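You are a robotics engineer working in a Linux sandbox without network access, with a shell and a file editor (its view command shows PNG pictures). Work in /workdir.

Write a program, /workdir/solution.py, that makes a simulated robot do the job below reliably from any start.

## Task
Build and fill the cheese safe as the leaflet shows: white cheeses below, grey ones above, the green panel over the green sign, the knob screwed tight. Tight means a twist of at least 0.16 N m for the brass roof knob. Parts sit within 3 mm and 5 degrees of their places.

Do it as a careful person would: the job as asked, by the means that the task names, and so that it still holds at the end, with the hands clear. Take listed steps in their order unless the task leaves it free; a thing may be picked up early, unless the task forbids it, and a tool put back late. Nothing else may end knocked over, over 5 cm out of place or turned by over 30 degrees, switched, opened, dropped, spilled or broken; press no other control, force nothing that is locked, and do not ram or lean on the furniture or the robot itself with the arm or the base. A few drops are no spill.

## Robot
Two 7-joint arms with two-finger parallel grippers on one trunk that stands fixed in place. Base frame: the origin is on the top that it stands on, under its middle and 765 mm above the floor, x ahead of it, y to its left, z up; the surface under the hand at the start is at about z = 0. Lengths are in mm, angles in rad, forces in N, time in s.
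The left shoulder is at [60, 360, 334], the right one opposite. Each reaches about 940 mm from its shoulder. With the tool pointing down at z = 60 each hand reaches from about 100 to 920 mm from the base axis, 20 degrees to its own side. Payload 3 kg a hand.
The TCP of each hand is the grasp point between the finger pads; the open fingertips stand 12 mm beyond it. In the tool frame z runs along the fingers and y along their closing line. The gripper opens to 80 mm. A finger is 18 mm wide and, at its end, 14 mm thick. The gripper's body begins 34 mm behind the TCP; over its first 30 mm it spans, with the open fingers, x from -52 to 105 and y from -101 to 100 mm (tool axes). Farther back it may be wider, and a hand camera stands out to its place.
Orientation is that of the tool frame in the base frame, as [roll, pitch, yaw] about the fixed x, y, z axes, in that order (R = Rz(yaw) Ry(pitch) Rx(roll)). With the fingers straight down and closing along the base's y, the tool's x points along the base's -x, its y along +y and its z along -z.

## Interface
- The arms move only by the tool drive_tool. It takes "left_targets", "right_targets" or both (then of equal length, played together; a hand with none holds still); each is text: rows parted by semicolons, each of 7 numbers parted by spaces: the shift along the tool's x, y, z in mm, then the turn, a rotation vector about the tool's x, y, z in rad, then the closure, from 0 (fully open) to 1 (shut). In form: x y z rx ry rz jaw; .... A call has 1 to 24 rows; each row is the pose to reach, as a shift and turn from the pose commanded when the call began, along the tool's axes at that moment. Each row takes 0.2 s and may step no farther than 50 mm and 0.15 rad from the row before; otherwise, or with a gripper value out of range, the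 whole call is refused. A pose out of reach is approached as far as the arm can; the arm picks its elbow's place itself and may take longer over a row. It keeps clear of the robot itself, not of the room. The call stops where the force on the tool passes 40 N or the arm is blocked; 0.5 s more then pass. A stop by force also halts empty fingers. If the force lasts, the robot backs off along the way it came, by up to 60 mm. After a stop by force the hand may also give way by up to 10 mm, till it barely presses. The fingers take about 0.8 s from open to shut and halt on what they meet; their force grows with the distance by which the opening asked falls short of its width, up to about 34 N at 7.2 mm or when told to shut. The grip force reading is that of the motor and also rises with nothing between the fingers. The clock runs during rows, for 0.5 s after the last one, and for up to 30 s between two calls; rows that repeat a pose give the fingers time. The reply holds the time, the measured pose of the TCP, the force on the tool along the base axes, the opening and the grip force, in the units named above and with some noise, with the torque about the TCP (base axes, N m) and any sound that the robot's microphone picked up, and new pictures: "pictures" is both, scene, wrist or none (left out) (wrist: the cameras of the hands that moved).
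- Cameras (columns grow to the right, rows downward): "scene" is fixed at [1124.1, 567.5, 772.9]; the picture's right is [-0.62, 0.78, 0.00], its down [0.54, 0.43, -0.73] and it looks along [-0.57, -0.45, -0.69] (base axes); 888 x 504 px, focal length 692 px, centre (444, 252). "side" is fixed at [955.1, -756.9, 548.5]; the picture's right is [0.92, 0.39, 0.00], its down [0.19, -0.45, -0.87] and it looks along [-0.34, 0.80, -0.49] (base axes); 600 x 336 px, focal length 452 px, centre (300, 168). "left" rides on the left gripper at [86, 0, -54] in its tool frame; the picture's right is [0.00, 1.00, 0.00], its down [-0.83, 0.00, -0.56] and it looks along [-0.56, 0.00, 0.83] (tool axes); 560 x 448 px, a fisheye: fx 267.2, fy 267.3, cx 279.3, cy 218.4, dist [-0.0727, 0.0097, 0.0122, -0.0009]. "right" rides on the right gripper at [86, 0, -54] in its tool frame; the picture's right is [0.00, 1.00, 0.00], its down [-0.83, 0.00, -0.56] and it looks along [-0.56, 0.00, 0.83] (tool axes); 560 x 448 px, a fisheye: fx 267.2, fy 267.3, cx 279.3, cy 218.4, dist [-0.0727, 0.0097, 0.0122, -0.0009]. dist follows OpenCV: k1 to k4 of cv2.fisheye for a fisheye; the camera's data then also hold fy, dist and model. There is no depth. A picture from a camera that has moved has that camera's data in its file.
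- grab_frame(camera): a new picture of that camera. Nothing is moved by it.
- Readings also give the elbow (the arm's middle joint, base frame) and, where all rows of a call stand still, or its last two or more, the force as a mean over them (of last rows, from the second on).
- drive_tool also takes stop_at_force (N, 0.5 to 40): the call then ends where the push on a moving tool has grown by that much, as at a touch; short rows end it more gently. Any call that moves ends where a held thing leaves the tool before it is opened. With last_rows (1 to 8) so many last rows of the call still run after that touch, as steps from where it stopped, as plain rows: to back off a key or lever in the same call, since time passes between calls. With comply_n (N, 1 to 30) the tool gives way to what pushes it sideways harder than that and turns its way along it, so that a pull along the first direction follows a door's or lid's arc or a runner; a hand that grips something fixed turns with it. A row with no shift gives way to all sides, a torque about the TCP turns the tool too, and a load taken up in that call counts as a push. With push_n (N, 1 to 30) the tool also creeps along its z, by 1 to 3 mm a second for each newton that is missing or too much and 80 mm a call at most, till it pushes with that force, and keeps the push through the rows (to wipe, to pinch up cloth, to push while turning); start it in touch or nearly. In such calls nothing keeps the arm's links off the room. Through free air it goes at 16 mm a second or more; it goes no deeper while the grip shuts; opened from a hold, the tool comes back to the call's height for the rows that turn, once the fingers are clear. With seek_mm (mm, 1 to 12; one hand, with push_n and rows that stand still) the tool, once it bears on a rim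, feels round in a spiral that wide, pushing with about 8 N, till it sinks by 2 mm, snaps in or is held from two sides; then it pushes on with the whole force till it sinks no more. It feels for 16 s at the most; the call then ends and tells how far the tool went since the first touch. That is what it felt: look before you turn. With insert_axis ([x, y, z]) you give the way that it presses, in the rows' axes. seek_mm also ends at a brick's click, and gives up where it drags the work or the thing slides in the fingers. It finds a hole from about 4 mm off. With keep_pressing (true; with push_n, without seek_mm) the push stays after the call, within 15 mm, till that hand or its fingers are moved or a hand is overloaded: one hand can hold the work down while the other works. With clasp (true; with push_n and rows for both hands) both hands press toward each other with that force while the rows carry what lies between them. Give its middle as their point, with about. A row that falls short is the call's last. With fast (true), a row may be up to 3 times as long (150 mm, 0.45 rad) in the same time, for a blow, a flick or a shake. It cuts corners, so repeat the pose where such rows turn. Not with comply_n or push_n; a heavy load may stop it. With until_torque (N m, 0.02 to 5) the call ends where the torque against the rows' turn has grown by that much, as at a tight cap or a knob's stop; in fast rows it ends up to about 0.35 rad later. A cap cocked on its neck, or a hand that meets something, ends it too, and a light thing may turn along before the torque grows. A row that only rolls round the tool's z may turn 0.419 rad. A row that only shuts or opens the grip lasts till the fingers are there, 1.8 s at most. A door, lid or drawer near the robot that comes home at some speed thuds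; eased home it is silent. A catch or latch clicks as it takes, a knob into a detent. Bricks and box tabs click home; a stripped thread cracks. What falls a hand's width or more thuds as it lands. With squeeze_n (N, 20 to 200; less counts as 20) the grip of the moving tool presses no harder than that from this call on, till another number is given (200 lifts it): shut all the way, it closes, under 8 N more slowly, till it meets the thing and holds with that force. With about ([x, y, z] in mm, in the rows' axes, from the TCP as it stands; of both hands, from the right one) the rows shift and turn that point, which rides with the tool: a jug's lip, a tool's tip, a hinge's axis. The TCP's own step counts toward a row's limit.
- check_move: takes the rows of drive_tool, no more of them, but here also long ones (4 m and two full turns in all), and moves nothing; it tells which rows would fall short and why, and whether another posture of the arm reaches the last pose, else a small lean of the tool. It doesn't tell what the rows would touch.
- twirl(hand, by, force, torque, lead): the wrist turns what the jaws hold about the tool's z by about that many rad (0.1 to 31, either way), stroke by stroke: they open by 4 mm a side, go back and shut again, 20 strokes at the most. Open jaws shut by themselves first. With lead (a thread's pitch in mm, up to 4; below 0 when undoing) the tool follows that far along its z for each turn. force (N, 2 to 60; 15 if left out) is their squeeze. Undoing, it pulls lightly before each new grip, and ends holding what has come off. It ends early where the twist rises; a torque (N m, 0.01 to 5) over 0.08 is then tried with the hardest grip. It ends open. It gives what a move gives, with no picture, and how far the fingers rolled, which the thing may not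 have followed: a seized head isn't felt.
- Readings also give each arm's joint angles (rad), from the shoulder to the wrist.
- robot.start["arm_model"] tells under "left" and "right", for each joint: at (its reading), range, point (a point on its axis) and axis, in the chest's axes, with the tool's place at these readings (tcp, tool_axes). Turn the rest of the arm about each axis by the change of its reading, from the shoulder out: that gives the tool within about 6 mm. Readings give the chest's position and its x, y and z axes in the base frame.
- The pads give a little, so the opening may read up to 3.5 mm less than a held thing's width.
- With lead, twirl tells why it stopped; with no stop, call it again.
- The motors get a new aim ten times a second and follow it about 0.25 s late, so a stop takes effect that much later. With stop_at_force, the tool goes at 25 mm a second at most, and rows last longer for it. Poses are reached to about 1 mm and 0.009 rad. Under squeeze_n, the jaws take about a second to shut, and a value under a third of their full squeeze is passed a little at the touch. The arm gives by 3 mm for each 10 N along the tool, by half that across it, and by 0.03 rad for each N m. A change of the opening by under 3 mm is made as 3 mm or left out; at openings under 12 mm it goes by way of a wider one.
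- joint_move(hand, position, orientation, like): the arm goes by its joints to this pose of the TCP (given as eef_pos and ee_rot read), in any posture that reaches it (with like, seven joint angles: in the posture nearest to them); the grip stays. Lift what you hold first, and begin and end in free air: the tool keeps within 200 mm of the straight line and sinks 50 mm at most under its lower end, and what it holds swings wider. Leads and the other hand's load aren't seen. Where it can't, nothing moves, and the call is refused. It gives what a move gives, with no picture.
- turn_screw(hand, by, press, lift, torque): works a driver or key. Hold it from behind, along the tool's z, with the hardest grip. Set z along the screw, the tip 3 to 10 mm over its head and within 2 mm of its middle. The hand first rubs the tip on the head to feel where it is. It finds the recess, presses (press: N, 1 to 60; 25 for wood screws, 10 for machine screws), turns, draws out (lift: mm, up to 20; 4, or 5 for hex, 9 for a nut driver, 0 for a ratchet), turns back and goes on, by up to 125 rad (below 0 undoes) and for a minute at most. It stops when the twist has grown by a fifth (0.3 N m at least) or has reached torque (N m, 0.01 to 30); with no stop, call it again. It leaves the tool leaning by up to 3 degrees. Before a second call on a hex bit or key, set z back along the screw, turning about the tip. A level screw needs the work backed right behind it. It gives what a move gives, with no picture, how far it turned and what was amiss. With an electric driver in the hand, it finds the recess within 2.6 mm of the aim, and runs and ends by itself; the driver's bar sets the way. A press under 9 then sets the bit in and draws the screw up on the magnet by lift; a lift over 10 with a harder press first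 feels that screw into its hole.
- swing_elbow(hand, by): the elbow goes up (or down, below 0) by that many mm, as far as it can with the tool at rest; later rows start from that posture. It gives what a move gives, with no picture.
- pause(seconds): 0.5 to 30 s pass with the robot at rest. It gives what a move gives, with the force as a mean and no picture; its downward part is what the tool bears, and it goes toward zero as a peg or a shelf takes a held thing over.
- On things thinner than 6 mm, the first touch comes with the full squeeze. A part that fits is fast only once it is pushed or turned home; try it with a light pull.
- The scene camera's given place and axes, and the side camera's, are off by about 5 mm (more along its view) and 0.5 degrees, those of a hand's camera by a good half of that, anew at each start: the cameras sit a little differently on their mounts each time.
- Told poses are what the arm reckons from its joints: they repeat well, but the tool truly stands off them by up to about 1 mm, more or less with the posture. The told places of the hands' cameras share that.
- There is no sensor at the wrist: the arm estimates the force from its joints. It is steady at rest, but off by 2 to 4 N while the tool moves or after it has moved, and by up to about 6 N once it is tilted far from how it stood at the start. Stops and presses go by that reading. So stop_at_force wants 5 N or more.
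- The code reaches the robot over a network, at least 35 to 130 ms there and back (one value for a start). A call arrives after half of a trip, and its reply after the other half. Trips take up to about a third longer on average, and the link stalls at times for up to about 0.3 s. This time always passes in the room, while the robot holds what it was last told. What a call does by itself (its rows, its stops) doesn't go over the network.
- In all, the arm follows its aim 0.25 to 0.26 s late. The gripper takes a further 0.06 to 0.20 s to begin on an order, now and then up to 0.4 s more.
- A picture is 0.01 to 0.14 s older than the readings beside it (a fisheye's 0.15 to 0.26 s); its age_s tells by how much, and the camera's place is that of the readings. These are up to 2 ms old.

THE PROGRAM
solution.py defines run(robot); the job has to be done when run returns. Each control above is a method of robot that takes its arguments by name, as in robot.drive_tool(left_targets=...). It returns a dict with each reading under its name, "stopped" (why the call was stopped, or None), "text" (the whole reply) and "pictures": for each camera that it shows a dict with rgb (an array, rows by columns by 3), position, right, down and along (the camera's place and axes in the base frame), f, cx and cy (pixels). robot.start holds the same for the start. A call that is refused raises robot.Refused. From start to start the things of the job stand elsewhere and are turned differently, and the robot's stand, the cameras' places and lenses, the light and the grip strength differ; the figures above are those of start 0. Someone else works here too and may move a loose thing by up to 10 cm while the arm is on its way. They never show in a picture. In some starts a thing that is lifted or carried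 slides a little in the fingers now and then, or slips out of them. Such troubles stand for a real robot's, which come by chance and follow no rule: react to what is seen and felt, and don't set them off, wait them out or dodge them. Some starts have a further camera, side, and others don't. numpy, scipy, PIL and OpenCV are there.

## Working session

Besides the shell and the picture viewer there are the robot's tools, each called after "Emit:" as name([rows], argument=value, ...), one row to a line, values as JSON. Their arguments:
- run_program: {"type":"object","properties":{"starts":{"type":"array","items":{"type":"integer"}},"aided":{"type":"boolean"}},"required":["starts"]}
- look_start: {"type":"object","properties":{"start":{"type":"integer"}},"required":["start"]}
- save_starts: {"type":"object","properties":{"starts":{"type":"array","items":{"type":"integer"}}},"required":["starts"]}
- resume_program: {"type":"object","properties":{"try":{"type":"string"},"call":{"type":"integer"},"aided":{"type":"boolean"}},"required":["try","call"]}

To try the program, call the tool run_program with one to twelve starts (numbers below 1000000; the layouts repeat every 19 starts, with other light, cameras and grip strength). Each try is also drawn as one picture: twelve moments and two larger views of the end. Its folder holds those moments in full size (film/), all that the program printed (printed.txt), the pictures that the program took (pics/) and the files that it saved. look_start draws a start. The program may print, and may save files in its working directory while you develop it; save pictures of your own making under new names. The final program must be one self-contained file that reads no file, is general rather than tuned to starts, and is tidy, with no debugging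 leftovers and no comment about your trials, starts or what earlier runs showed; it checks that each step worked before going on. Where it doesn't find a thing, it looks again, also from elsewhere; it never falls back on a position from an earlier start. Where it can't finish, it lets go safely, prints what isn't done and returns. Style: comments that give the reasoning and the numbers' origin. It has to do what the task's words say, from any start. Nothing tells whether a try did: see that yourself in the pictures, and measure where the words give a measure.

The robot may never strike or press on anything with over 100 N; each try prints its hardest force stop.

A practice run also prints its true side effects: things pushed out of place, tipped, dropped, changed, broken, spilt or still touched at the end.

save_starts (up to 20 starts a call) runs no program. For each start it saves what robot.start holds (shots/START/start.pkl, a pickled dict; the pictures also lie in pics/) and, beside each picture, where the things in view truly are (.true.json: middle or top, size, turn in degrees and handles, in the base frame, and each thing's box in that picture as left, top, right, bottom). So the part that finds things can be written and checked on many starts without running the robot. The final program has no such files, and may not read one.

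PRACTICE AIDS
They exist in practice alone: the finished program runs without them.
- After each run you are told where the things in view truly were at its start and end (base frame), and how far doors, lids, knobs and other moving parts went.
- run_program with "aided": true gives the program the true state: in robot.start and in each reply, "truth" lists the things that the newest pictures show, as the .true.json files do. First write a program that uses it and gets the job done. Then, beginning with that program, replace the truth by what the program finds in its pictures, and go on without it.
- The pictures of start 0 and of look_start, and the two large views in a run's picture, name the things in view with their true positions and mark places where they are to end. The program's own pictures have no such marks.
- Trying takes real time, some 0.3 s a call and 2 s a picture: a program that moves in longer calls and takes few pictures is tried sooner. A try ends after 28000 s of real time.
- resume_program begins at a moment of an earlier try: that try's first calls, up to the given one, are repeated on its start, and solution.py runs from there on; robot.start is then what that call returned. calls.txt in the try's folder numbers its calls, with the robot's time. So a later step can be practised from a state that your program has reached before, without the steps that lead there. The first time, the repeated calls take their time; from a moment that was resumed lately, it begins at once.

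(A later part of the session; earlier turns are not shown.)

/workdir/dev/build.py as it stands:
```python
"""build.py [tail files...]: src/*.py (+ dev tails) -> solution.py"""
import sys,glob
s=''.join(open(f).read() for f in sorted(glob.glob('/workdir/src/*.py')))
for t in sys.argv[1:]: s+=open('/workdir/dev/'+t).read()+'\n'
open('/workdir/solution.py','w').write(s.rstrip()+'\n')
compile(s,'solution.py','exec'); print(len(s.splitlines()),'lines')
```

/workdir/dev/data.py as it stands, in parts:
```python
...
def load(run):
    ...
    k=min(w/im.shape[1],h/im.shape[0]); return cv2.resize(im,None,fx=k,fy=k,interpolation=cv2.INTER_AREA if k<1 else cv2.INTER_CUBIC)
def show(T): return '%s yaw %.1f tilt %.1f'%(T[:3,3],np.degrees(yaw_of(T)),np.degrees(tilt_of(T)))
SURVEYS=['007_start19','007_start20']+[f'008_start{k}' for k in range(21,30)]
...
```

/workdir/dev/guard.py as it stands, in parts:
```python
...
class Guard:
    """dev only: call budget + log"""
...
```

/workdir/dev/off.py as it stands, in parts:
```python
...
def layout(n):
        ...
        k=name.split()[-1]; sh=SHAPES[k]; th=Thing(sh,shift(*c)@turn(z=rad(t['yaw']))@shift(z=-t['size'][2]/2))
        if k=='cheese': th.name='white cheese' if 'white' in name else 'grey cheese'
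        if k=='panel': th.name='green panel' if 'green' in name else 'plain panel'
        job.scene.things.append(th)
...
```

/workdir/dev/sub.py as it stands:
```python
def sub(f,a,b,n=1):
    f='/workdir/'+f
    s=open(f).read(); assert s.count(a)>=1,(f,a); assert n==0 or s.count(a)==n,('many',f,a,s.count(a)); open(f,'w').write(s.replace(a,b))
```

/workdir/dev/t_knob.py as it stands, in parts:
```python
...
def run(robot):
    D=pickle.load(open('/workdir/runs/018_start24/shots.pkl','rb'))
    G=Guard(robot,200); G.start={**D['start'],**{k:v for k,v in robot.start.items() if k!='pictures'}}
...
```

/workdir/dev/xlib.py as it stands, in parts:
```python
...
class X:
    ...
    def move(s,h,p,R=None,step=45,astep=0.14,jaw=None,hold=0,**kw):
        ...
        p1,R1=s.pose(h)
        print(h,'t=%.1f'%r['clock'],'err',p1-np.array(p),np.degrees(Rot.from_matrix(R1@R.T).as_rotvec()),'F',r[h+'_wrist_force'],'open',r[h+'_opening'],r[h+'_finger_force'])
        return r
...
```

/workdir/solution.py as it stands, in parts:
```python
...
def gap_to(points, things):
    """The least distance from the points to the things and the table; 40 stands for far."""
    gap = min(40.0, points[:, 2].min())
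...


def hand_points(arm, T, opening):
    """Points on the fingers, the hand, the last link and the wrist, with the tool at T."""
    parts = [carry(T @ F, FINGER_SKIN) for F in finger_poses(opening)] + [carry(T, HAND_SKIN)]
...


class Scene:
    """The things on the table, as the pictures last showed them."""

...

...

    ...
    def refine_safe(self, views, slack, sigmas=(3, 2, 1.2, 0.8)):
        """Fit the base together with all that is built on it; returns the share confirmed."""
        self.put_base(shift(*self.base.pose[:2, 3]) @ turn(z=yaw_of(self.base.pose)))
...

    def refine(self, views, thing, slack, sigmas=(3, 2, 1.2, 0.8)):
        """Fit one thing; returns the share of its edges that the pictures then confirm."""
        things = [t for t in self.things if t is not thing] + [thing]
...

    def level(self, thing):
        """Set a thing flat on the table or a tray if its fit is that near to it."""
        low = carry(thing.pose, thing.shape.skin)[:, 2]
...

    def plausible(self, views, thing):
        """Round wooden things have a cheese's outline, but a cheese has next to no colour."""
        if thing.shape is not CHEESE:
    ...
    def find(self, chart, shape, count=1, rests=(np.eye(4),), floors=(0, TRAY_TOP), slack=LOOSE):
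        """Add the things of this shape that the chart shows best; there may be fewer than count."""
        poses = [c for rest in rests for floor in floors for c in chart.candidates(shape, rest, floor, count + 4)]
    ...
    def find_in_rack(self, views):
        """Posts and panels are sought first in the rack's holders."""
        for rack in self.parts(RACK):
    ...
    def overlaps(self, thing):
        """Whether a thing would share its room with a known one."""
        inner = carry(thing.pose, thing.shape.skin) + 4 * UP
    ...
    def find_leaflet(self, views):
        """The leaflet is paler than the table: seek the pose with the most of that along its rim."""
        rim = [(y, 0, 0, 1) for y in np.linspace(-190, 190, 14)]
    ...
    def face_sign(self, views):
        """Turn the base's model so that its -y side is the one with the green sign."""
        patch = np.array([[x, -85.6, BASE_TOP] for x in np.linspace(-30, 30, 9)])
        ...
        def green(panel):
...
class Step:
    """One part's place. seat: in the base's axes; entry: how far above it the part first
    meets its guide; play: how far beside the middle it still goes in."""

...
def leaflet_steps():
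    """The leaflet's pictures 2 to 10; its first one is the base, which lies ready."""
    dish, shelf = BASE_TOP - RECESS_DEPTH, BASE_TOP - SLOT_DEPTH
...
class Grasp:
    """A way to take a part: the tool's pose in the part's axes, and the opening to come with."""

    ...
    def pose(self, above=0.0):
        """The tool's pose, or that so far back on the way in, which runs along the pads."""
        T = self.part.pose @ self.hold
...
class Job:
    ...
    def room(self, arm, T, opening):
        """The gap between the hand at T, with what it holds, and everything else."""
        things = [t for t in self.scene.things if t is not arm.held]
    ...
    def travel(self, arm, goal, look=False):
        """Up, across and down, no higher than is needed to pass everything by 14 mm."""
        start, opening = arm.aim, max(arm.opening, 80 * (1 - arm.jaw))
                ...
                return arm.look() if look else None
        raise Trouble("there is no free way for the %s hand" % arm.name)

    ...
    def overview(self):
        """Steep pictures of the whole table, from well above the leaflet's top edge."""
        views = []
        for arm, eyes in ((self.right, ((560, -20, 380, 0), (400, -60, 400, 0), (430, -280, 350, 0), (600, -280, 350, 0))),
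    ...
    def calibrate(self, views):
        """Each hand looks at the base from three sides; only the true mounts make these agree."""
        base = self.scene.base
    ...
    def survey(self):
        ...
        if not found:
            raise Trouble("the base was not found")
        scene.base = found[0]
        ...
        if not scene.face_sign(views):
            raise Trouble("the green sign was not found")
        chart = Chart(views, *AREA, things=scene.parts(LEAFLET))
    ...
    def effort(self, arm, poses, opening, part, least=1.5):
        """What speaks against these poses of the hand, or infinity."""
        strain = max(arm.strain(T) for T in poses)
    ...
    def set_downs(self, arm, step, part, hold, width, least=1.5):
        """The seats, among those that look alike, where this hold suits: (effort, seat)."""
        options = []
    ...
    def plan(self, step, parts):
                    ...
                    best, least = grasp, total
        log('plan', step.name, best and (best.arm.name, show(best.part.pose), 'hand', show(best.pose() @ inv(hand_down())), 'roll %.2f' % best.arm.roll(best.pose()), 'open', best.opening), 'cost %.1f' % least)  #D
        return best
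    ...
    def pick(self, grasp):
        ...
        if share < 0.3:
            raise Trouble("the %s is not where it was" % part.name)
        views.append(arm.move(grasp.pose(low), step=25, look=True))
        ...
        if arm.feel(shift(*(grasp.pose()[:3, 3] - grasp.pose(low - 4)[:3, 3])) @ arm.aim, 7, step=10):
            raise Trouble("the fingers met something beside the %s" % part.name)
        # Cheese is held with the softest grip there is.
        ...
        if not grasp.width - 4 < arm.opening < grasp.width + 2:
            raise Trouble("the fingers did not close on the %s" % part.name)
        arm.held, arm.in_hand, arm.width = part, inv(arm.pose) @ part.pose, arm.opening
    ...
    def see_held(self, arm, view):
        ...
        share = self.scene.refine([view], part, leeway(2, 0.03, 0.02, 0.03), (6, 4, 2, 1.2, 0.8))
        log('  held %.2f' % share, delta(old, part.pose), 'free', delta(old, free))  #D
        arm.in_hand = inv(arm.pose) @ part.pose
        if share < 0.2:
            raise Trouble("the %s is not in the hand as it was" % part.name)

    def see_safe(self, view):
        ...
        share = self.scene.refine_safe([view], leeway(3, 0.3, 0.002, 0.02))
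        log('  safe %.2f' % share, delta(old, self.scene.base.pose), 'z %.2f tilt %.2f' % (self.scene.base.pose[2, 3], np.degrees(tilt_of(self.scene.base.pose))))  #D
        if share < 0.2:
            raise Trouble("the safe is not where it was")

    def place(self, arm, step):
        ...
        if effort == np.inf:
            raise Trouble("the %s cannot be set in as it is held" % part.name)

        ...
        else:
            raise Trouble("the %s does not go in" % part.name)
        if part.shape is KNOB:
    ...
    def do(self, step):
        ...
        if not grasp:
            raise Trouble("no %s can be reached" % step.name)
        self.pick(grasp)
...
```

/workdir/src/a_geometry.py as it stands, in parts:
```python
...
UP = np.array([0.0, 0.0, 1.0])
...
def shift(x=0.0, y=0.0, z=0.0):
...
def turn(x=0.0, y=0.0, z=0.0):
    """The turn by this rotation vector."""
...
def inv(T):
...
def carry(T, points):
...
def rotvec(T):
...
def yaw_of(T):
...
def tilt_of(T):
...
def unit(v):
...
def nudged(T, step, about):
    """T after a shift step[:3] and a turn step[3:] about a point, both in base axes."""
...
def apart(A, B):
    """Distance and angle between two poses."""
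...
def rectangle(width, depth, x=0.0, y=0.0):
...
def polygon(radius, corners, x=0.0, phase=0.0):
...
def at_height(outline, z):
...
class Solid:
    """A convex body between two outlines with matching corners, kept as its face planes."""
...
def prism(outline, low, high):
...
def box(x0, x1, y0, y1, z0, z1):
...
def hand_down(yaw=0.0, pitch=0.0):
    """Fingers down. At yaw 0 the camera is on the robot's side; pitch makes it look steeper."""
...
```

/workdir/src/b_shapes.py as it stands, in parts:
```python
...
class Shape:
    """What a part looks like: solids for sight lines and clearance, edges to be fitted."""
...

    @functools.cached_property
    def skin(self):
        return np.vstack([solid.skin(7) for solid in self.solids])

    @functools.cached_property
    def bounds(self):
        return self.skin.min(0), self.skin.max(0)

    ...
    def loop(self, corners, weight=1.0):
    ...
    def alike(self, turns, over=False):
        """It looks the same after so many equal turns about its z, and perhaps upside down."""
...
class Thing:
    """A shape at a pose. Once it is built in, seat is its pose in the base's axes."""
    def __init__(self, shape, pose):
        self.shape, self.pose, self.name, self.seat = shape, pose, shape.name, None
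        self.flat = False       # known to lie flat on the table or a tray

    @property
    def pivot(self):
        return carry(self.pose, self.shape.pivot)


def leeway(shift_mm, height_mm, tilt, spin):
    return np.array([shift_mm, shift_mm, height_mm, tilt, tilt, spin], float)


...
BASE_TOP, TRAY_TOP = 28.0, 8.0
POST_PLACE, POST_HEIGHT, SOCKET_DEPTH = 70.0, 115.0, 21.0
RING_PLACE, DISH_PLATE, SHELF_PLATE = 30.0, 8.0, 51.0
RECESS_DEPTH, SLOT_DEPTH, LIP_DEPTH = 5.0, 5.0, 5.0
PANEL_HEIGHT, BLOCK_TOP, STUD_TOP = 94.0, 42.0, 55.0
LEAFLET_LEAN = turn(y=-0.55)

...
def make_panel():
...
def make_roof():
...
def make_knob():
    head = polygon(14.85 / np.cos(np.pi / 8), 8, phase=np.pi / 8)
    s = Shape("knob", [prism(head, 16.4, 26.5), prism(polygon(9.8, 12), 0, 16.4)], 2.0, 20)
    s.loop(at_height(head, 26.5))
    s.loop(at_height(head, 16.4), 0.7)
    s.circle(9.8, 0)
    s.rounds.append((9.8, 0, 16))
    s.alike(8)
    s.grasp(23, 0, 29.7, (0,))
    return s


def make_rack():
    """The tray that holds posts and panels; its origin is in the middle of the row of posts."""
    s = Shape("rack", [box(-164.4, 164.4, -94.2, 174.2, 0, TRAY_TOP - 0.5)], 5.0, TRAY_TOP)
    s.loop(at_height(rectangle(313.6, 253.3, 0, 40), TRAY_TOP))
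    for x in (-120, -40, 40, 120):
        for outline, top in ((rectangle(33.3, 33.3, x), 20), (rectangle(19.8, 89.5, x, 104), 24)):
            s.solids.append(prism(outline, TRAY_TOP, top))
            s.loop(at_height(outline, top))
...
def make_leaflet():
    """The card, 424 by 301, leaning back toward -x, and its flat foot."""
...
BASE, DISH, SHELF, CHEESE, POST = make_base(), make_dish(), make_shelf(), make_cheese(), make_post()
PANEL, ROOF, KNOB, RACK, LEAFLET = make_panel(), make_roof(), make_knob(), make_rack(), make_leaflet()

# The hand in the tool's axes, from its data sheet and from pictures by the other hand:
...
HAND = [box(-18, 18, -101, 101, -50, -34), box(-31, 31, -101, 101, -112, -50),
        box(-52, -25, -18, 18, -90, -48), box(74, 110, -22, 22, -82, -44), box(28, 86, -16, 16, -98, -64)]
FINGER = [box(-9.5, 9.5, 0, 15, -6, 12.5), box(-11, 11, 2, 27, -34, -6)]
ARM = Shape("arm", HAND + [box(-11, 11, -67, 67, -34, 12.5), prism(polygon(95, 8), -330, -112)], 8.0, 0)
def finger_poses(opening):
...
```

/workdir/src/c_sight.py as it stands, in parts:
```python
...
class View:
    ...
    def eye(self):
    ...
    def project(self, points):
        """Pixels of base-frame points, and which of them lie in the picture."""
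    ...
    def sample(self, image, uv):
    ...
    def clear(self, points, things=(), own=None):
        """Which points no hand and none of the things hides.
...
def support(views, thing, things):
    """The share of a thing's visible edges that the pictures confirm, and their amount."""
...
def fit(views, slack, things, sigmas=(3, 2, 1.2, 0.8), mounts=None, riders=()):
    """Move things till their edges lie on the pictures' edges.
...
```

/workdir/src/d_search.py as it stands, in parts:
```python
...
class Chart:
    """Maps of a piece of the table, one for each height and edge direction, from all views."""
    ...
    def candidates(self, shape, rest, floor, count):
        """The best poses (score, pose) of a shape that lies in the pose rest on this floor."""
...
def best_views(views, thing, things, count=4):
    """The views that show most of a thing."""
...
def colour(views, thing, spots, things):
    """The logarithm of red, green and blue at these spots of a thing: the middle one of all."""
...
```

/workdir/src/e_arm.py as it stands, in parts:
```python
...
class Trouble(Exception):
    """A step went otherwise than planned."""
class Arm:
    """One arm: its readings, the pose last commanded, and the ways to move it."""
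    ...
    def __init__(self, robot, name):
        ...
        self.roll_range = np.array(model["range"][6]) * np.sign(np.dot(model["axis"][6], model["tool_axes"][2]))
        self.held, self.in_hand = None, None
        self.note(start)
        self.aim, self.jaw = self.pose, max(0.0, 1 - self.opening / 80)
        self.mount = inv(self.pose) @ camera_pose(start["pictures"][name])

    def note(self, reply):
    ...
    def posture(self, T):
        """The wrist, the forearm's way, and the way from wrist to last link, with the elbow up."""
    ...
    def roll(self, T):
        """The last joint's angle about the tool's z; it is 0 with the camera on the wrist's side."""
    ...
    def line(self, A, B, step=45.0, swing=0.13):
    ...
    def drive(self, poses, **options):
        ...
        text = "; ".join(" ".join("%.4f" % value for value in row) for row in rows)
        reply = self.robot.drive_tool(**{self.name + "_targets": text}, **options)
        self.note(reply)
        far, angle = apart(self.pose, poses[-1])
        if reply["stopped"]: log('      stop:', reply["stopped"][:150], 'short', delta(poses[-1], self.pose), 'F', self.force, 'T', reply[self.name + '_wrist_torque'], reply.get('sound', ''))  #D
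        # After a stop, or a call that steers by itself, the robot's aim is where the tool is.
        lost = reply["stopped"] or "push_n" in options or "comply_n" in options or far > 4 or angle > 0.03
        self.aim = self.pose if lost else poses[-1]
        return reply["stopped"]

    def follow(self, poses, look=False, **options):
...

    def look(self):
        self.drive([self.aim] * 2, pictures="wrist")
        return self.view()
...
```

View /workdir/tmp/m.png

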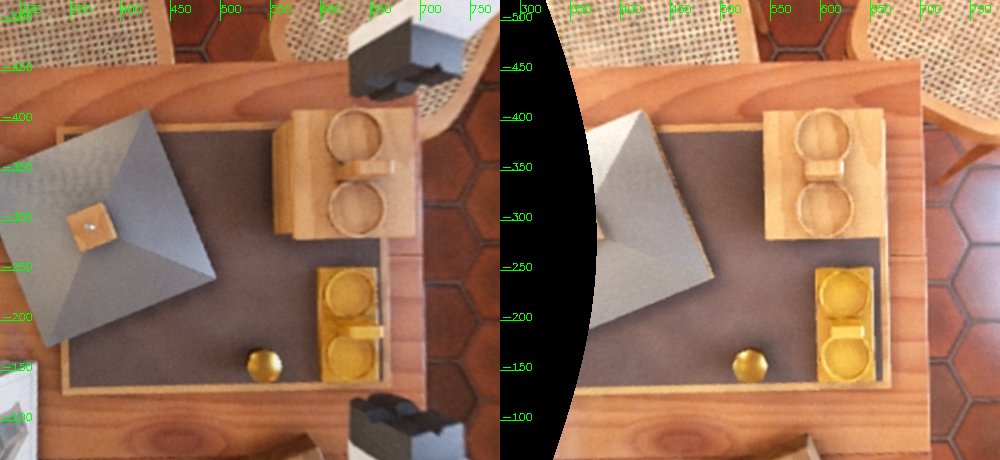

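```bash
cd /workdir; cp -r src tmp/src_v1; cat > /tmp/e.py <<'EOF'
exec(open('dev/sub.py').read())
B='src/b_shapes.py'
sub(B,'POST_PLACE, POST_HEIGHT, SOCKET_DEPTH = 70.0, 115.0, 21.0','POST_PLACE, POST_HEIGHT, SOCKET_DEPTH = 70.0, 115.0, 20.0')
sub(B,'''    head = polygon(14.85 / np.cos(np.pi / 8), 8, phase=np.pi / 8)
    s = Shape("knob", [prism(head, 16.4, 26.5), prism(polygon(9.8, 12), 0, 16.4)], 2.0, 20)
    s.loop(at_height(head, 26.5))
    s.loop(at_height(head, 16.4), 0.7)
''','''    head = polygon(15 / np.cos(np.pi / 8), 8, phase=np.pi / 8)
    dome = Solid(at_height(head, 26.6), at_height(head * 0.45, 32))
    s = Shape("knob", [prism(polygon(9.8, 12), 0, 16.6), prism(head, 16.6, 26.6), dome], 2.0, 20)
    s.loop(at_height(head, 26.6))
    s.loop(at_height(head, 16.6), 0.7)
''')
sub(B,'''    s.grasp(23, 0, 29.7, (0,))
''','''    s.grasp(23, 0, 30, (0, -20, 20, -35, 35, 45))
''')
sub(B,'''def make_rack():
    """The tray that holds posts and panels; its origin is in the middle of the row of posts."""
    s = Shape("rack", [box(-164.4, 164.4, -94.2, 174.2, 0, TRAY_TOP - 0.5)], 5.0, TRAY_TOP)
    s.loop(at_height(rectangle(313.6, 253.3, 0, 40), TRAY_TOP))
    for x in (-120, -40, 40, 120):
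        for outline, top in ((rectangle(33.3, 33.3, x), 20), (rectangle(19.8, 89.5, x, 104), 24)):
''','''def make_tray(name="tray"):
    s = Shape(name, [prism(rectangle(329, 268.5), 0, TRAY_TOP - 0.5)], 5.0, TRAY_TOP)
    s.loop(at_height(rectangle(313.6, 253.3), TRAY_TOP))        # where its dark mat ends
    s.alike(2)
    return s


def make_rack():
    """The other tray, with a row of holders for posts and one for panels."""
    s = make_tray("rack")
    s.alike(1)
    for x in HOLDER_PLACES:
        for outline, top in ((rectangle(33.3, 33.3, x, POST_ROW), 20), (rectangle(19.8, 89.5, x, PANEL_ROW), 24)):
''')
sub(B,'''LEAFLET_LEAN =''','''HOLDER_PLACES, POST_ROW, PANEL_ROW = (-120, -40, 40, 120), -40.0, 64.0
LEAFLET_LEAN =''')
sub(B,'''PANEL, ROOF, KNOB, RACK, LEAFLET = make_panel(), make_roof(), make_knob(), make_rack(), make_leaflet()
''','''PANEL, ROOF, KNOB = make_panel(), make_roof(), make_knob()
TRAY, RACK, LEAFLET = make_tray(), make_rack(), make_leaflet()
KIT = {ROOF: 1, SHELF: 1, DISH: 1, KNOB: 1, POST: 4, PANEL: 4, CHEESE: 4}
''')
sub(B,'''        self.flat = False       # known to lie flat on the table or a tray
''','''        self.flat = False       # known to lie flat on the table or a tray
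        self.doubted = False    # one picture has already missed it where it really was
''')
sub(B,'''    @functools.cached_property
    def bounds(self):
        return self.skin.min(0), self.skin.max(0)
''','''    @functools.cached_property
    def bounds(self):
        return self.skin.min(0), self.skin.max(0)

    def distance(self, points):
        return np.min([solid.distance(points) for solid in self.solids], 0)
''')
sub(B,'''        return carry(self.pose, self.shape.pivot)
''','''        return carry(self.pose, self.shape.pivot)

    @property
    def skin(self):
        return carry(self.pose, self.shape.skin)
''')
A='src/e_arm.py'
sub(A,'''        self.held, self.in_hand = None, None
''','''        self.held, self.in_hand, self.width = None, None, 0.0
''')
sub(A,'''        reply = self.robot.drive_tool(**{self.name + "_targets": text}, **options)
        self.note(reply)
        far, angle''','''        reply = self.robot.drive_tool(**{self.name + "_targets": text}, **options)
        self.note(reply)
        far, angle''')
sub(A,'''        # After a stop, or a call that steers by itself, the robot's aim is where the tool is.
        lost = reply["stopped"] or "push_n" in options or "comply_n" in options or far > 4 or angle > 0.03
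        self.aim = self.pose if lost else poses[-1]
        return reply["stopped"]
''','''        # After a stop the robot's aim is where the tool is.
        self.aim = self.pose if reply["stopped"] or far > 4 or angle > 0.03 else poses[-1]
        if self.held and self.jaw == 1 and self.opening < self.width - 3:
            name, self.held = self.held.name, None
            raise Trouble("the %s slipped out of the fingers" % name)
        return reply["stopped"]
''')
sub(A,'''    def look(self):
''','''    def twirl(self, by, torque):
        """Screw with the knob's pitch of 1 mm. Returns the angle rolled and whether the twist was reached."""
        reply = self.robot.twirl(hand=self.name, by=by, force=20, torque=torque, lead=np.sign(by))
        self.note(reply)
        self.aim, self.jaw = self.pose, 1 - self.opening / 80
        log('  twirl', reply["fingers rolled"], reply["stopped"], self.pose[:3, 3], self.force, self.opening)  #D
        return abs(reply["fingers rolled"]), "torque" in (reply["stopped"] or "")

    def look(self):
''')
EOF
python /tmp/e.py
cat > src/f_scene.py <<'EOF'
# ---------------------------------------------------------------- what stands where

AREA = np.array([[170.0, -520.0], [800.0, 540.0]])      # the piece of the table that the hands can serve
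FLAT = leeway(5, 0.02, 1e-4, 0.05)
LOOSE = leeway(5, 3, 0.08, 0.1)
WIDE = 5, 3, 2, 1.2, 0.8        # sigmas that catch a pose some 10 px off
# Of a thing that is there, a picture confirms 55 to 95 % of the edges; elsewhere 10 to 40 %.
SEEN = 0.45
DISC = at_height(np.vstack([polygon(7, 6), polygon(14, 12)]), 0)
CHEESE_FACES = np.vstack([DISC, DISC + [0, 0, 22]])


def redness(log_rgb):
    return log_rgb[..., 0] - log_rgb[..., 2]


def greenness(log_rgb):
    return log_rgb[..., 1] - log_rgb[..., 0]


def skin_of(solids, gap):
    return np.vstack([solid.skin(gap) for solid in solids])


HAND_SKIN, FINGER_SKIN = skin_of(HAND, 8), skin_of(FINGER, 4)
BALL = unit(box(-1, 1, -1, 1, -1, 1).skin(0.3))


def gap_to(points, things):
    """The least distance from the points to the things and the table; 40 stands for far."""
    gap = min(40.0, points[:, 2].min())
    for thing in things:
        local = carry(inv(thing.pose), points)
        low, high = thing.shape.bounds
        local = local[((local > low - max(gap, 0)) & (local < high + max(gap, 0))).all(1)]
        if len(local):
            gap = min(gap, thing.shape.distance(local).min())
    return gap


def hand_points(arm, T, opening):
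    """Points on the fingers, the hand, the last link and the wrist, with the tool at T."""
    parts = [carry(T @ F, FINGER_SKIN) for F in finger_poses(opening)] + [carry(T, HAND_SKIN)]
    # The last link is 45 mm in radius with a bulge to 92 mm.
    parts += [carry(T, BALL * [92, 92, 45] - [0, 0, 150]), carry(T, BALL * 60 - [0, 0, arm.FLANGE + 25])]
    # The forearm comes to the wrist from its left. The radii include 12 mm for the elbow's swing.
    wrist, forearm, out = arm.posture(T)
    left = np.cross(out, T[:3, 2])
    for back, aside, radius in ((0, 0, 68), (0, 82, 64), (95, 80, 55), (185, 40, 65), (270, 0, 72)):
        parts.append(wrist - back * forearm + aside * left + radius * BALL)
    return np.vstack(parts)


def inside(points, spots):
    """How far each spot lies inside the outline round the points, seen from above."""
    hull = cv2.convexHull(points[:, :2].astype(np.float32))
    return np.array([cv2.pointPolygonTest(hull, (float(x), float(y)), True) for x, y in spots])


class Scene:
    """The things on the table, as the pictures last showed them."""

    def __init__(self):
        self.base = Thing(BASE, np.eye(4))
        self.things, self.wood = [], None

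    def parts(self, *shapes):
        return [t for t in self.things if t.shape in shapes]

    def built(self):
        return [t for t in self.things if t.seat is not None]

    def loose(self):
        return [t for t in self.parts(*KIT) if t.seat is None]

    def missing(self):
        return [shape for shape, count in KIT.items() if len(self.parts(shape)) < count]

    # ------------------------------------------------------------ following known things

    def put_base(self, pose):
        self.base.pose = pose
        for part in self.built():
            part.pose = pose @ part.seat

    def refine_safe(self, views, slack, sigmas=(3, 2, 1.2, 0.8)):
        """Fit the base together with all that is built on it; returns the share confirmed."""
        self.put_base(shift(*self.base.pose[:2, 3]) @ turn(z=yaw_of(self.base.pose)))
        views = best_views(views, self.base, self.things) if len(views) > 4 else views
        fit(views, {self.base: slack}, self.things, sigmas, riders=self.built())
        shares = np.array([support(views, t, self.things) for t in [self.base] + self.built()])
        return shares[:, 0] @ shares[:, 1] / (shares[:, 1].sum() + 3)

    def refine(self, views, thing, slack, sigmas=(3, 2, 1.2, 0.8)):
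        """Fit one thing; returns the share of its edges that the pictures then confirm."""
        things = [t for t in self.things if t is not thing] + [thing]
        views = best_views(views, thing, things)
        if thing.shape is CHEESE:
            slack = slack * [1, 1, 1, 1, 1, 1e-3]       # its spin does not show
        if views:
            fit(views, {thing: slack}, things, sigmas)
        return support(views, thing, things)[0] if views else 0.0

    def trial(self, view, thing, pose, slack):
        """The share and the pose that a fit from this pose would give; the thing stays as it is."""
        kept, thing.pose = thing.pose, pose
        result = self.refine([view], thing, slack, WIDE), thing.pose
        thing.pose = kept
        return result

    def level(self, thing):
        """Set a thing flat on the table or a tray if its fit is that near to it."""
        up = thing.pose[2, :3]
        axis = np.eye(3)[np.argmax(np.abs(up))] * np.sign(up[np.argmax(np.abs(up))])
        flat = nudged(thing.pose, np.r_[0, 0, 0, np.cross(thing.pose[:3, :3] @ axis, UP)], thing.pivot)
        heights = carry(flat, thing.shape.skin)[:, 2]
        floor = min((0, TRAY_TOP), key=lambda z: abs(z - heights.min()))
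        thing.flat = np.abs(thing.skin[:, 2] - heights).max() < 2.0 and abs(floor - heights.min()) < 2.2
        if thing.flat:
            thing.pose = shift(z=floor - heights.min()) @ flat

    def forget_moved(self, views, held):
        """Fit all that is in view anew, and forget what is no longer in its place."""
        for thing in self.loose() + self.parts(RACK, TRAY):
            if thing is not held and support(views, thing, self.things)[1] > 10:
                if self.refine(views, thing, LOOSE if thing.shape in KIT else FLAT, WIDE) < SEEN:
                    log('   gone:', thing.name, show(thing.pose))  #D
                    self.things.remove(thing)
                self.level(thing)

    # ------------------------------------------------------------ finding things

    def find_base(self, views):
        """The base is sought with all that is built on it."""
        known, old = self.base in self.things, self.base.pose
        if known and self.refine_safe(views, FLAT, WIDE) > SEEN:
            return
        self.things += [] if known else [self.base]
        rated = []
        for score, pose in Chart(views, *AREA).candidates(BASE, np.eye(4), 0, 6):
            self.put_base(min((pose @ T for T in BASE.twins), key=lambda T: apart(T, old)[1]))
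            rated.append((self.refine_safe(views, FLAT), score, self.base.pose))
        share, score, pose = max(rated, key=lambda c: c[0] + c[1])
        self.put_base(pose if share > SEEN else old)
        if share <= SEEN:
            raise Trouble("the base was not found")

    def face_sign(self, views):
        """Turn the base's model so that its -y side is the one with the green sign."""
        patch = np.array([[x, -85.6, BASE_TOP] for x in np.linspace(-30, 30, 9)])
        front, back = (greenness(colour(views, self.base, patch * [1, s, 1], self.things)) for s in (1, -1))
        if not abs(front - back) > 0.15:
            raise Trouble("the green sign was not found")
        if back > front:
            self.put_base(self.base.pose @ turn(z=np.pi))

    def find_leaflet(self, views):
        """The leaflet is paler than the table: seek the pose with the most of that along its rim."""
        rim = [(y, 0, 0, 1) for y in np.linspace(-190, 190, 14)]
        rim += [(212 * s, z, -s, 0) for s in (-1, 1) for z in np.linspace(20, 280, 10)]
        rim = np.array(rim)
        tints = [cv2.GaussianBlur(redness(np.log(v.rgb.clip(4))), (0, 0), 2) for v in views]

        def contrast(poses, inset):
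            spots = [carry(LEAFLET_LEAN, np.c_[0 * rim[:, 0], rim[:, :2] + s * inset * rim[:, 2:]]) for s in (1, -1)]
            points = np.array([carry(T, np.vstack(spots)) for T in poses])
            total = 0.0
            for view, tint in zip(views, tints):
                uv, seen = view.project(points)
                within, beyond = np.split(view.sample(tint, uv), 2, axis=1)
                seen = np.logical_and(*np.split(seen & (uv[..., 1] < view.centre[1] + 60), 2, axis=1))
                total = total + (seen * (beyond - within).clip(-0.5, 0.5)).sum(1)
            return total

        # It stands between the robot and the base.
        best = np.array([self.base.pose[0, 3] - 190, 20.0, 0.0])
        for reach, count, inset in (((150, 180, 0.5), 13, 18), ((25, 30, 0.1), 9, 7)):
            grid = np.array(list(itertools.product(*(np.linspace(b - r, b + r, count) for b, r in zip(best, reach)))))
            best = grid[np.argmax(contrast([shift(x, y) @ turn(z=a) for x, y, a in grid], inset))]
        leaflet = Thing(LEAFLET, shift(*best[:2]) @ turn(z=best[2]))
        if self.refine(views, leaflet, leeway(6, 0.02, 1e-4, 0.03)) < 0.3:
            raise Trouble("the leaflet was not found")
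        self.things.append(leaflet)

    def find_parts(self, views, margin):
        """Seek what is missing: large things first, since they hide and mimic small ones."""
        chart = Chart(views, AREA[0] - margin, AREA[1] + margin, self.parts(LEAFLET))
        if not self.parts(RACK):
            self.find(chart, RACK, 1, floors=(0,), slack=FLAT)
            self.find_in_rack(views)
        for shape in self.missing():
            self.find(chart, shape, KIT[shape] - len(self.parts(shape)))
        if not self.parts(TRAY):
            self.find(chart, TRAY, 1, floors=(0,), slack=FLAT)

    def find(self, chart, shape, count, rests=(np.eye(4),), floors=(0, TRAY_TOP), slack=LOOSE):
        """Add the things of this shape that the chart shows best; there may be fewer than count."""
        known = self.parts(shape)
        poses = [c for rest in rests for floor in floors
                 for c in chart.candidates(shape, rest, floor, count + len(known) + 4)]
        fresh = [c for c in poses if all(np.linalg.norm(carry(c[1], shape.pivot) - t.pivot) > 15 for t in known)]
        rated = []
        for score, pose in sorted(fresh, key=lambda c: -c[0])[:2 * count + 6]:
            thing = Thing(shape, pose)
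            share = self.refine(chart.views, thing, slack)
            if share > SEEN and self.plausible(chart.views, thing):
                rated.append((share + score, thing))
        for rating, thing in sorted(rated, key=lambda c: -c[0]):
            if len(self.parts(shape)) < len(known) + count and not self.overlaps(thing):
                self.level(thing)
                self.things.append(thing)
                log('   found', thing.name, show(thing.pose), '%.2f' % rating)  #D

    def find_in_rack(self, views):
        """Posts and panels are sought first in the rack's holders."""
        guesses = []
        for rack, x in itertools.product(self.parts(RACK), HOLDER_PLACES):
            for thing in (Thing(POST, rack.pose @ shift(x, POST_ROW, TRAY_TOP)),
                          Thing(PANEL, rack.pose @ shift(x, PANEL_ROW, TRAY_TOP) @ turn(z=np.pi / 2))):
                if thing.shape in self.missing() and not self.overlaps(thing):
                    guesses.append(thing)
                    self.things.append(thing)
        for thing in guesses:
            if self.refine(views, thing, leeway(3, 0.02, 0.02, 0.05)) < 0.5:
                self.things.remove(thing)
            self.level(thing)

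    def plausible(self, views, thing):
        """Round wooden things have a cheese's outline, but a cheese has next to no colour."""
        if thing.shape is not CHEESE:
            return True
        return redness(colour(views, thing, CHEESE_FACES, self.things + [thing])) < redness(self.wood) - 0.15

    def overlaps(self, thing):
        """Whether a thing would share its room with a known one."""
        if thing.shape not in KIT:
            return gap_to(thing.skin + 4 * UP, self.parts(RACK, TRAY, BASE)) < -2.5
        return gap_to(thing.skin + 4 * UP, self.parts(*KIT, BASE, LEAFLET)) < -2.5 or any(
            np.linalg.norm(t.pivot - thing.pivot) < 15 for t in self.parts(thing.shape))

    def sort_colours(self, views):
        """Of four cheeses the two brighter ones are white; of four panels the greenest is green."""
        rails = np.array([[x, y, z] for x in np.linspace(-55, 55, 9) for y, z in ((-3, 87), (3, 87), (0, 94))])
        kinds = ((CHEESE, ["grey cheese"] * 2 + ["white cheese"] * 2, CHEESE_FACES, np.mean),
                 (PANEL, ["plain panel"] * 3 + ["green panel"], rails, greenness))
        for shape, names, spots, measure in kinds:
            new = [t for t in self.parts(shape) if t.name not in names]
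            for thing in self.parts(shape):
                if thing not in new:
                    names.remove(thing.name)
            if len(new) == len(names):
                new.sort(key=lambda t: measure(colour(views, t, spots, self.things)))
                for thing, name in zip(new, names):
                    thing.name = name

    def free_spots(self, part):
        """Level places where a part could stand, the roomiest first."""
        radius = np.hypot(*part.shape.skin[:, :2].T).max()
        spots = np.mgrid[AREA[0, 0]:AREA[1, 0]:20, AREA[0, 1]:AREA[1, 1]:20].reshape(2, -1).T
        others = [t for t in self.things if t is not part and t.shape is not TRAY]
        room = np.min([-inside(t.skin, spots) for t in others], 0) - radius
        tray = np.max([inside(t.skin, spots) for t in self.parts(TRAY)] + [np.full(len(spots), -np.inf)], 0)
        # Between the robot's foot and the things that stand on it, the table is sure to be there.
        table = inside(np.vstack([t.skin for t in self.parts(BASE, RACK, TRAY)] + [np.zeros(3)]), spots)
        on_tray = tray > 0.7 * radius + 4
        usable = (room > 12) & (on_tray | (tray < -radius - 8) & (table > radius))
        worth = np.minimum(room, 70) - 0.03 * np.linalg.norm(spots - part.pivot[:2], axis=1)
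        return [shift(*spots[k], TRAY_TOP * on_tray[k]) for k in np.argsort(-worth) if usable[k]]


EOF
cat > src/g_job.py <<'EOF'
# ---------------------------------------------------------------- the job

class Step:
    """One part's place. seat: in the base's axes; entry: how far above it the part first
    meets its guide; play: how far beside the middle it still goes in."""

    def __init__(self, name, seat, entry, play):
        self.name, self.seat, self.entry, self.play, self.done = name, seat, entry, play, False


def leaflet_steps():
    """The leaflet's pictures 2 to 10; its first one is the base, which lies ready."""
    dish, shelf = BASE_TOP - RECESS_DEPTH, BASE_TOP - SLOT_DEPTH
    roof = BASE_TOP + PANEL_HEIGHT - LIP_DEPTH
    rings = (-RING_PLACE, RING_PLACE)
    steps = [Step("dish", shift(z=dish), RECESS_DEPTH, 0.6)]
    steps += [Step("white cheese", shift(x, 0, dish + DISH_PLATE), 4, 2.0) for x in rings]
    steps += [Step("shelf", shift(z=shelf), SLOT_DEPTH, 0.5)]
    steps += [Step("grey cheese", shift(x, 0, shelf + SHELF_PLATE), 4, 2.0) for x in rings]
    steps += [Step("post", shift(x, y, BASE_TOP - SOCKET_DEPTH), SOCKET_DEPTH, 0.3)
              for x, y in rectangle(2 * POST_PLACE, 2 * POST_PLACE)]
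    steps += [Step("plain panel" if k < 4 else "green panel", turn(z=k * np.pi / 2) @ shift(0, -POST_PLACE, BASE_TOP),
                   PANEL_HEIGHT, 0.5) for k in (1, 2, 3, 4)]
    steps += [Step("roof", shift(z=roof), LIP_DEPTH, 0.9)]
    return steps + [Step("knob", shift(z=roof + BLOCK_TOP), STUD_TOP - BLOCK_TOP, 0.6)]


class Grasp:
    """A way to take a part: the tool's pose in the part's axes, and the opening to come with."""

    def __init__(self, arm, part, hold, width, opening):
        self.arm, self.part, self.hold, self.width, self.opening = arm, part, hold, width, opening

    def pose(self, above=0.0):
        """The tool's pose, or that so far back on the way in, which runs along the pads."""
        T = self.part.pose @ self.hold
        return shift(*above * unit(UP - T[:3, 1] * T[2, 1])) @ T


class Job:
    def __init__(self, robot):
        self.robot, self.scene, self.steps = robot, Scene(), leaflet_steps()
        self.left, self.right = Arm(robot, "left"), Arm(robot, "right")
        self.arms = self.left, self.right
        self.surveys, self.unsure = 0, True
        self.chances = 0                    # tries left to set the held part in as it is held
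        self.trying, self.failed = [], []   # poses of the hand: being tried, and tried in vain

    # ------------------------------------------------------------ getting about

    def other(self, arm):
        return self.right if arm is self.left else self.left

    def room(self, arm, T, opening):
        """The gap between the hand at T, with what it holds, and everything else."""
        things = [t for t in self.scene.things if t is not arm.held]
        points = hand_points(arm, T, opening)
        if arm.held:
            points = np.vstack([points, carry(T @ arm.in_hand, arm.held.shape.skin)])
        return gap_to(points, things + [Thing(ARM, self.other(arm).pose)])

    def travel(self, arm, goal, look=False):
        """Up, across and down, no higher than is needed to pass everything by 14 mm."""
        start, opening = arm.aim, max(arm.opening, 80 * (1 - arm.jaw))
        ends = min(self.room(arm, start, opening), self.room(arm, goal, opening))

        def raised(T, height):
            T = shift(z=max(0, height - T[2, 3])) @ T
            inward = unit((arm.shoulder - T[:3, 3]) * [1, 1, 0])
            # High up the arm reaches less far.
            return min((shift(*inward * d) @ T for d in range(0, 81, 20)), key=lambda P: max(arm.strain(P), 0.9))

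        def free(A, B, gap):
            return all(self.room(arm, T, opening) > gap for T in arm.line(A, B, 15, 0.1))

        for height in np.arange(min(start[2, 3], goal[2, 3]), 420, 15):
            A, B = (raised(T, height) if T[2, 3] < height else T for T in (start, goal))
            if free(A, B, 14) and free(start, A, min(ends, 3) - 1) and free(B, goal, min(ends, 3) - 1):
                stops = [T for T in (A, B) if T is not start and T is not goal]
                pace = 32 if arm.held else 45
                if B is not goal:
                    arm.move(*stops, step=pace)
                    arm.raise_elbow()
                    return arm.move(goal, step=pace, look=look)
                arm.move(*stops, goal, step=pace)
                arm.raise_elbow()
                return arm.look() if look else None
        raise Trouble("there is no free way for the %s hand" % arm.name)

    def park(self, arm, wide=False):
        """Over its own side of the table, or wide of it."""
        rest = (shift(300, arm.side * 680, 330) if wide else shift(430, arm.side * 420, 300)) @ hand_down()
        if apart(arm.aim, rest)[0] > 5:
            self.travel(arm, rest)

    def begin(self, arm, T):
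        """The other hand makes way for work at T."""
        self.trying = [(arm, T)]
        self.park(self.other(arm), wide=arm.side * T[1, 3] < -120)

    def back_off(self, arm):
        """After a trouble: empty fingers let go of whatever they caught, and the hand rises."""
        if not arm.held and arm.jaw == 1:
            arm.grip(arm.opening + 10)
        if arm.pose[2, 3] < 240:
            arm.feel(shift(z=50) @ arm.aim, 15, step=10)

    # ------------------------------------------------------------ finding the kit

    def look_from(self, arm, eye, yaw, pitch):
        """The view, in a list, with the camera at eye; an empty list if that is out of reach."""
        T = hand_down(yaw, pitch)
        T = shift(*(np.array(eye, float) - T[:3, :3] @ arm.mount[:3, 3])) @ T
        if arm.strain(T) >= 1:
            return []
        view = self.travel(arm, T, look=True)
        view.blockers.append((ARM.solids, self.other(arm).pose))
        return [view]

    def overview(self):
        """Steep pictures of the whole table, from well above the leaflet's top edge.
        Each time they are taken from other places."""
        dx, dy, dyaw = ((0, 0, 0), (60, 50, 0.5), (-30, -60, -0.5))[self.surveys % 3]
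        self.surveys += 1
        views = []
        for arm, eyes in ((self.right, ((560, -20, 380, 0), (400, -60, 400, 0), (430, -280, 350, 0), (600, -280, 350, 0))),
                          (self.left, ((600, 340, 370, 0), (380, 380, 380, 0), (500, 170, 370, 1.5)))):
            if not arm.held:
                self.park(self.other(arm), wide=bool(self.other(arm).held))
                arm.jaw = 0.0
                for x, y, z, yaw in eyes:
                    views += self.look_from(arm, (x + dx, y + dy, z), yaw + dyaw, 0.35)
        return views

    def calibrate(self, views):
        """Each hand looks at the base from three sides; only the true mounts make these agree."""
        base, close = self.scene.base, []
        for arm in self.arms:
            self.park(self.other(arm))
            for yaw in -arm.side * np.array([0, 0.5, 1]) * np.pi:
                close += self.look_from(arm, base.pivot + turn(z=yaw)[:3, :3] @ [-110, 0, 200], yaw, 0)
        views += close
        errors = {arm.name: np.eye(4) for arm in self.arms}
        fit(views, {base: FLAT}, self.scene.things, (6, 4, 3, 2, 1.2, 0.8), mounts=errors)
        log('   calib', [round(support([v], base, self.scene.things)[0], 2) for v in close])  #D
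        if min(support([view], base, self.scene.things)[0] for view in close) < SEEN:
            raise Trouble("the views of the base do not agree")
        for arm in self.arms:
            arm.mount = arm.mount @ errors[arm.name]

    def survey(self):
        """Look over the table and bring the scene up to date."""
        scene, margin = self.scene, 80 * (self.surveys > 0)
        views = self.overview()
        scene.find_base(views)
        if not scene.parts(LEAFLET):
            scene.find_leaflet(views)
        if scene.wood is None:
            self.calibrate(views)
            scene.face_sign(views)
            scene.wood = colour(views, scene.base, np.vstack([DISC + [x, 0, BASE_TOP] for x in (-75, 75)]), scene.things)
        scene.forget_moved(views, self.left.held or self.right.held)
        scene.find_parts(views, margin)
        scene.sort_colours(views)

    def take_stock(self):
        for arm in self.arms:
            self.back_off(arm)
        for _ in range(3):
            self.survey()
            if not self.scene.missing():
                break
        self.unsure = False

    # ------------------------------------------------------------ choosing a grasp

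    def effort(self, arm, poses, opening, ignored, least=1.5):
        """What speaks against these poses of the hand, or infinity."""
        strain = max(arm.strain(T) for T in poses)
        if strain >= 1:
            return np.inf
        gap, things = 40, [t for t in self.scene.things if t not in ignored]
        for T in poses:
            gap = min(gap, gap_to(hand_points(arm, T, opening), things))
            if gap < least:
                return np.inf
        failures = sum(who is arm and np.all(np.less(apart(T, poses[0]), (15, 0.3))) for who, T in self.failed)
        return 8 * strain ** 2 + 0.12 * max(0, 7 - gap) ** 2 + 8 * failures

    def set_downs(self, arm, step, part, hold, width, least=1.5):
        """The seats, among those that look alike, where this hold suits: (effort, seat)."""
        options = [(np.inf, step.seat)]
        for twin in part.shape.twins:
            T = self.scene.base.pose @ step.seat @ twin @ hold
            # The knob can be screwed only along the tool's own axis.
            if T[2, 2] < (-0.998 if part.shape is KNOB else -0.4):
                poses = [shift(z=z) @ T for z in (0, 15, step.entry + 30)]
                options.append((self.effort(arm, poses, width + 10, [part], least), step.seat @ twin))
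        return options

    def plan(self, parts, step=None, without=()):
        """The easiest grasp of any of these parts that also suits the step's place, or None.
        The things in without are taken to be gone."""
        ways = []
        for part, arm in itertools.product(parts, self.arms):
            for (kind, (hold, width, cost)), twin in itertools.product(enumerate(part.shape.grasps), part.shape.twins):
                for spare, extra in ((16, 0), (9, 4)):
                    grasp = Grasp(arm, part, twin @ hold, width, width + spare)
                    T = grasp.pose()
                    if T[2, 2] < -0.4 and arm.strain(T) < 1:
                        ease = cost + extra + 6 * tilt_of(T @ turn(x=np.pi)) + 0.4 * abs(arm.roll(T) - 0.6 * arm.side)
                        ways.append((ease + 4 * (arm.side * (part.pivot[1] - self.scene.base.pivot[1]) < 0), kind, grasp))
        best, least, ends = None, np.inf, {}
        for ease, kind, grasp in sorted(ways, key=lambda way: way[0]):
            arm, part = grasp.arm, grasp.part
            if step and ease < least:
                if (arm, kind) not in ends:
                    ends[arm, kind] = min(c for c, _ in self.set_downs(arm, step, part, grasp.hold, grasp.width))
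                ease += ends[arm, kind]
            if ease < least:
                ease += self.effort(arm, [grasp.pose(z) for z in (0, 15, 35, 60, 90)], grasp.opening, [part, *without])
            if ease < least:
                best, least = grasp, ease
        if best and not without: log('plan', best.part.name, step and 'for seat', best.arm.name, show(best.part.pose), 'hand', show(best.pose() @ inv(hand_down()))[-22:], 'open', best.opening, 'cost %.1f' % least)  #D
        return best

    def plan_room(self, parts):
        """No part can be taken so as to suit its place. The grasp to move one of them
        into the open instead, or else what is in its way, the steadiest thing first."""
        def topples(thing):
            size = thing.shape.bounds[1] - thing.shape.bounds[0]
            return size[2] / size[:2].min()

        grasp = self.plan(parts)
        near = [t for t in self.scene.loose() if t not in parts
                and min(np.linalg.norm((t.pivot - p.pivot)[:2]) for p in parts) < 150]
        groups = [group for count in (1, 2, 3) for group in itertools.combinations(near, count)]
        for group in sorted(groups, key=lambda group: sum(3 + topples(t) for t in group)):
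            if not grasp and self.plan(parts, without=group):
                grasp = self.plan(sorted(group, key=topples)[:1]) or self.plan(group)
        return grasp

    # ------------------------------------------------------------ taking a part

    def sight(self, part, views, slack, before=0.0):
        """Fit the part. Someone may have moved it, or a neighbour, since the look before,
        so the newest view has to bear them out by itself. Returns the share confirmed."""
        scene, view = self.scene, views[-1]
        old = part.pose  #D
        scene.refine(views, part, slack, WIDE)
        share = scene.trial(view, part, part.pose, leeway(1, 0.02, 1e-4, 0.02))[0]
        log('  look %.2f' % share, delta(old, part.pose))  #D
        if share < max(SEEN, 0.7 * before):
            raise Trouble("the %s is not where it was" % part.name)
        for thing in scene.loose():
            if thing is not part and not thing.doubted and np.linalg.norm(thing.pivot - part.pivot) < 260:
                if support([view], thing, scene.things)[1] > 20 and scene.trial(view, thing, thing.pose, FLAT)[0] < 0.35:
                    thing.doubted = True
                    raise Trouble("a %s nearby is not where it was" % thing.name)
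        return share

    def pick(self, grasp):
        arm, part = grasp.arm, grasp.part
        self.begin(arm, grasp.pose())
        arm.jaw = 1 - grasp.opening / 80
        # The lower look is taken with the fingertips 12 mm over the part's top.
        low = part.skin[:, 2].max() - grasp.pose()[2, 3] + 24
        views = [self.travel(arm, grasp.pose(low + 55), look=True)]
        share = self.sight(part, views, FLAT if part.flat else leeway(3, 0.02, 0.02, 0.05))
        views.append(arm.move(grasp.pose(low), step=25, look=True))
        self.sight(part, views, FLAT if part.flat else LOOSE, share)
        arm.settle(grasp.pose(low - 4), np.zeros(3), 0.6)
        way = grasp.pose()[:3, 3] - grasp.pose(low - 4)[:3, 3]
        if arm.feel(shift(*way) @ arm.aim, 7, step=10):
            raise Trouble("the fingers met something beside the %s" % part.name)
        share, pose = self.scene.trial(arm.look(), part, part.pose, leeway(2, 0.02, 0.02, 0.05))
        log('  between %.2f' % share, delta(part.pose, pose))  #D
        if share < 0.35 or apart(pose, part.pose)[0] > 3.5:
            raise Trouble("the %s is not between the fingers" % part.name)
        # Cheese is held with the softest grip there is.
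        arm.grip(0, squeeze_n=20 if part.shape is CHEESE else 200)
        log('  grip', arm.opening, arm.reply[arm.name + '_finger_force'], arm.force)  #D
        if not grasp.width - 4 < arm.opening < grasp.width + 2:
            raise Trouble("the fingers did not close on the %s" % part.name)
        arm.held, arm.in_hand, arm.width = part, inv(arm.pose) @ part.pose, arm.opening
        self.see_held(arm, arm.move(shift(*unit(-way) * 25) @ arm.aim, step=6, look=True))

    # ------------------------------------------------------------ setting it in

    def see_held(self, arm, view):
        """Fit the held part. One picture tells its height worse than the grasp did, so it
        counts as having slid down or swung between the pads only if that fits clearly better."""
        part, scene = arm.held, self.scene
        share, pose = scene.trial(view, part, part.pose, leeway(2, 0.03, 0.02, 0.03))
        fits = [(share + 0.08, pose)]
        for drop, swing in itertools.product((0, 5, 10), (0, -0.1, 0.1)):
            start = shift(z=-drop) @ arm.pose @ turn(y=swing) @ arm.in_hand
            fits.append(scene.trial(view, part, start, leeway(1, 4, 0.1, 0.03)))
        old = part.pose; best = max(fits[1:], key=lambda f: f[0])  #D
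        share, part.pose = max(fits, key=lambda f: f[0])
        log('  held %.2f' % (fits[0][0] - 0.08), delta(old, pose), 'SLID' if part.pose is not pose else 'free', '%.2f' % best[0], delta(old, best[1]))  #D
        if share < SEEN:
            part.pose = arm.pose @ arm.in_hand
            raise Trouble("the %s is not in the hand as it was" % part.name)
        arm.in_hand = inv(arm.pose) @ part.pose

    def see_safe(self, view):
        old = self.scene.base.pose
        share = self.scene.refine_safe([view], leeway(3, 0.3, 0.002, 0.02))
        log('  safe %.2f' % share, delta(old, self.scene.base.pose))  #D
        if share < SEEN:
            self.scene.put_base(old)
            raise Trouble("the safe is not where it was")

    def height(self, arm, goal):
        """How far the held part is above the pose goal."""
        return arm.held.pivot[2] - carry(goal, arm.held.shape.pivot)[2]

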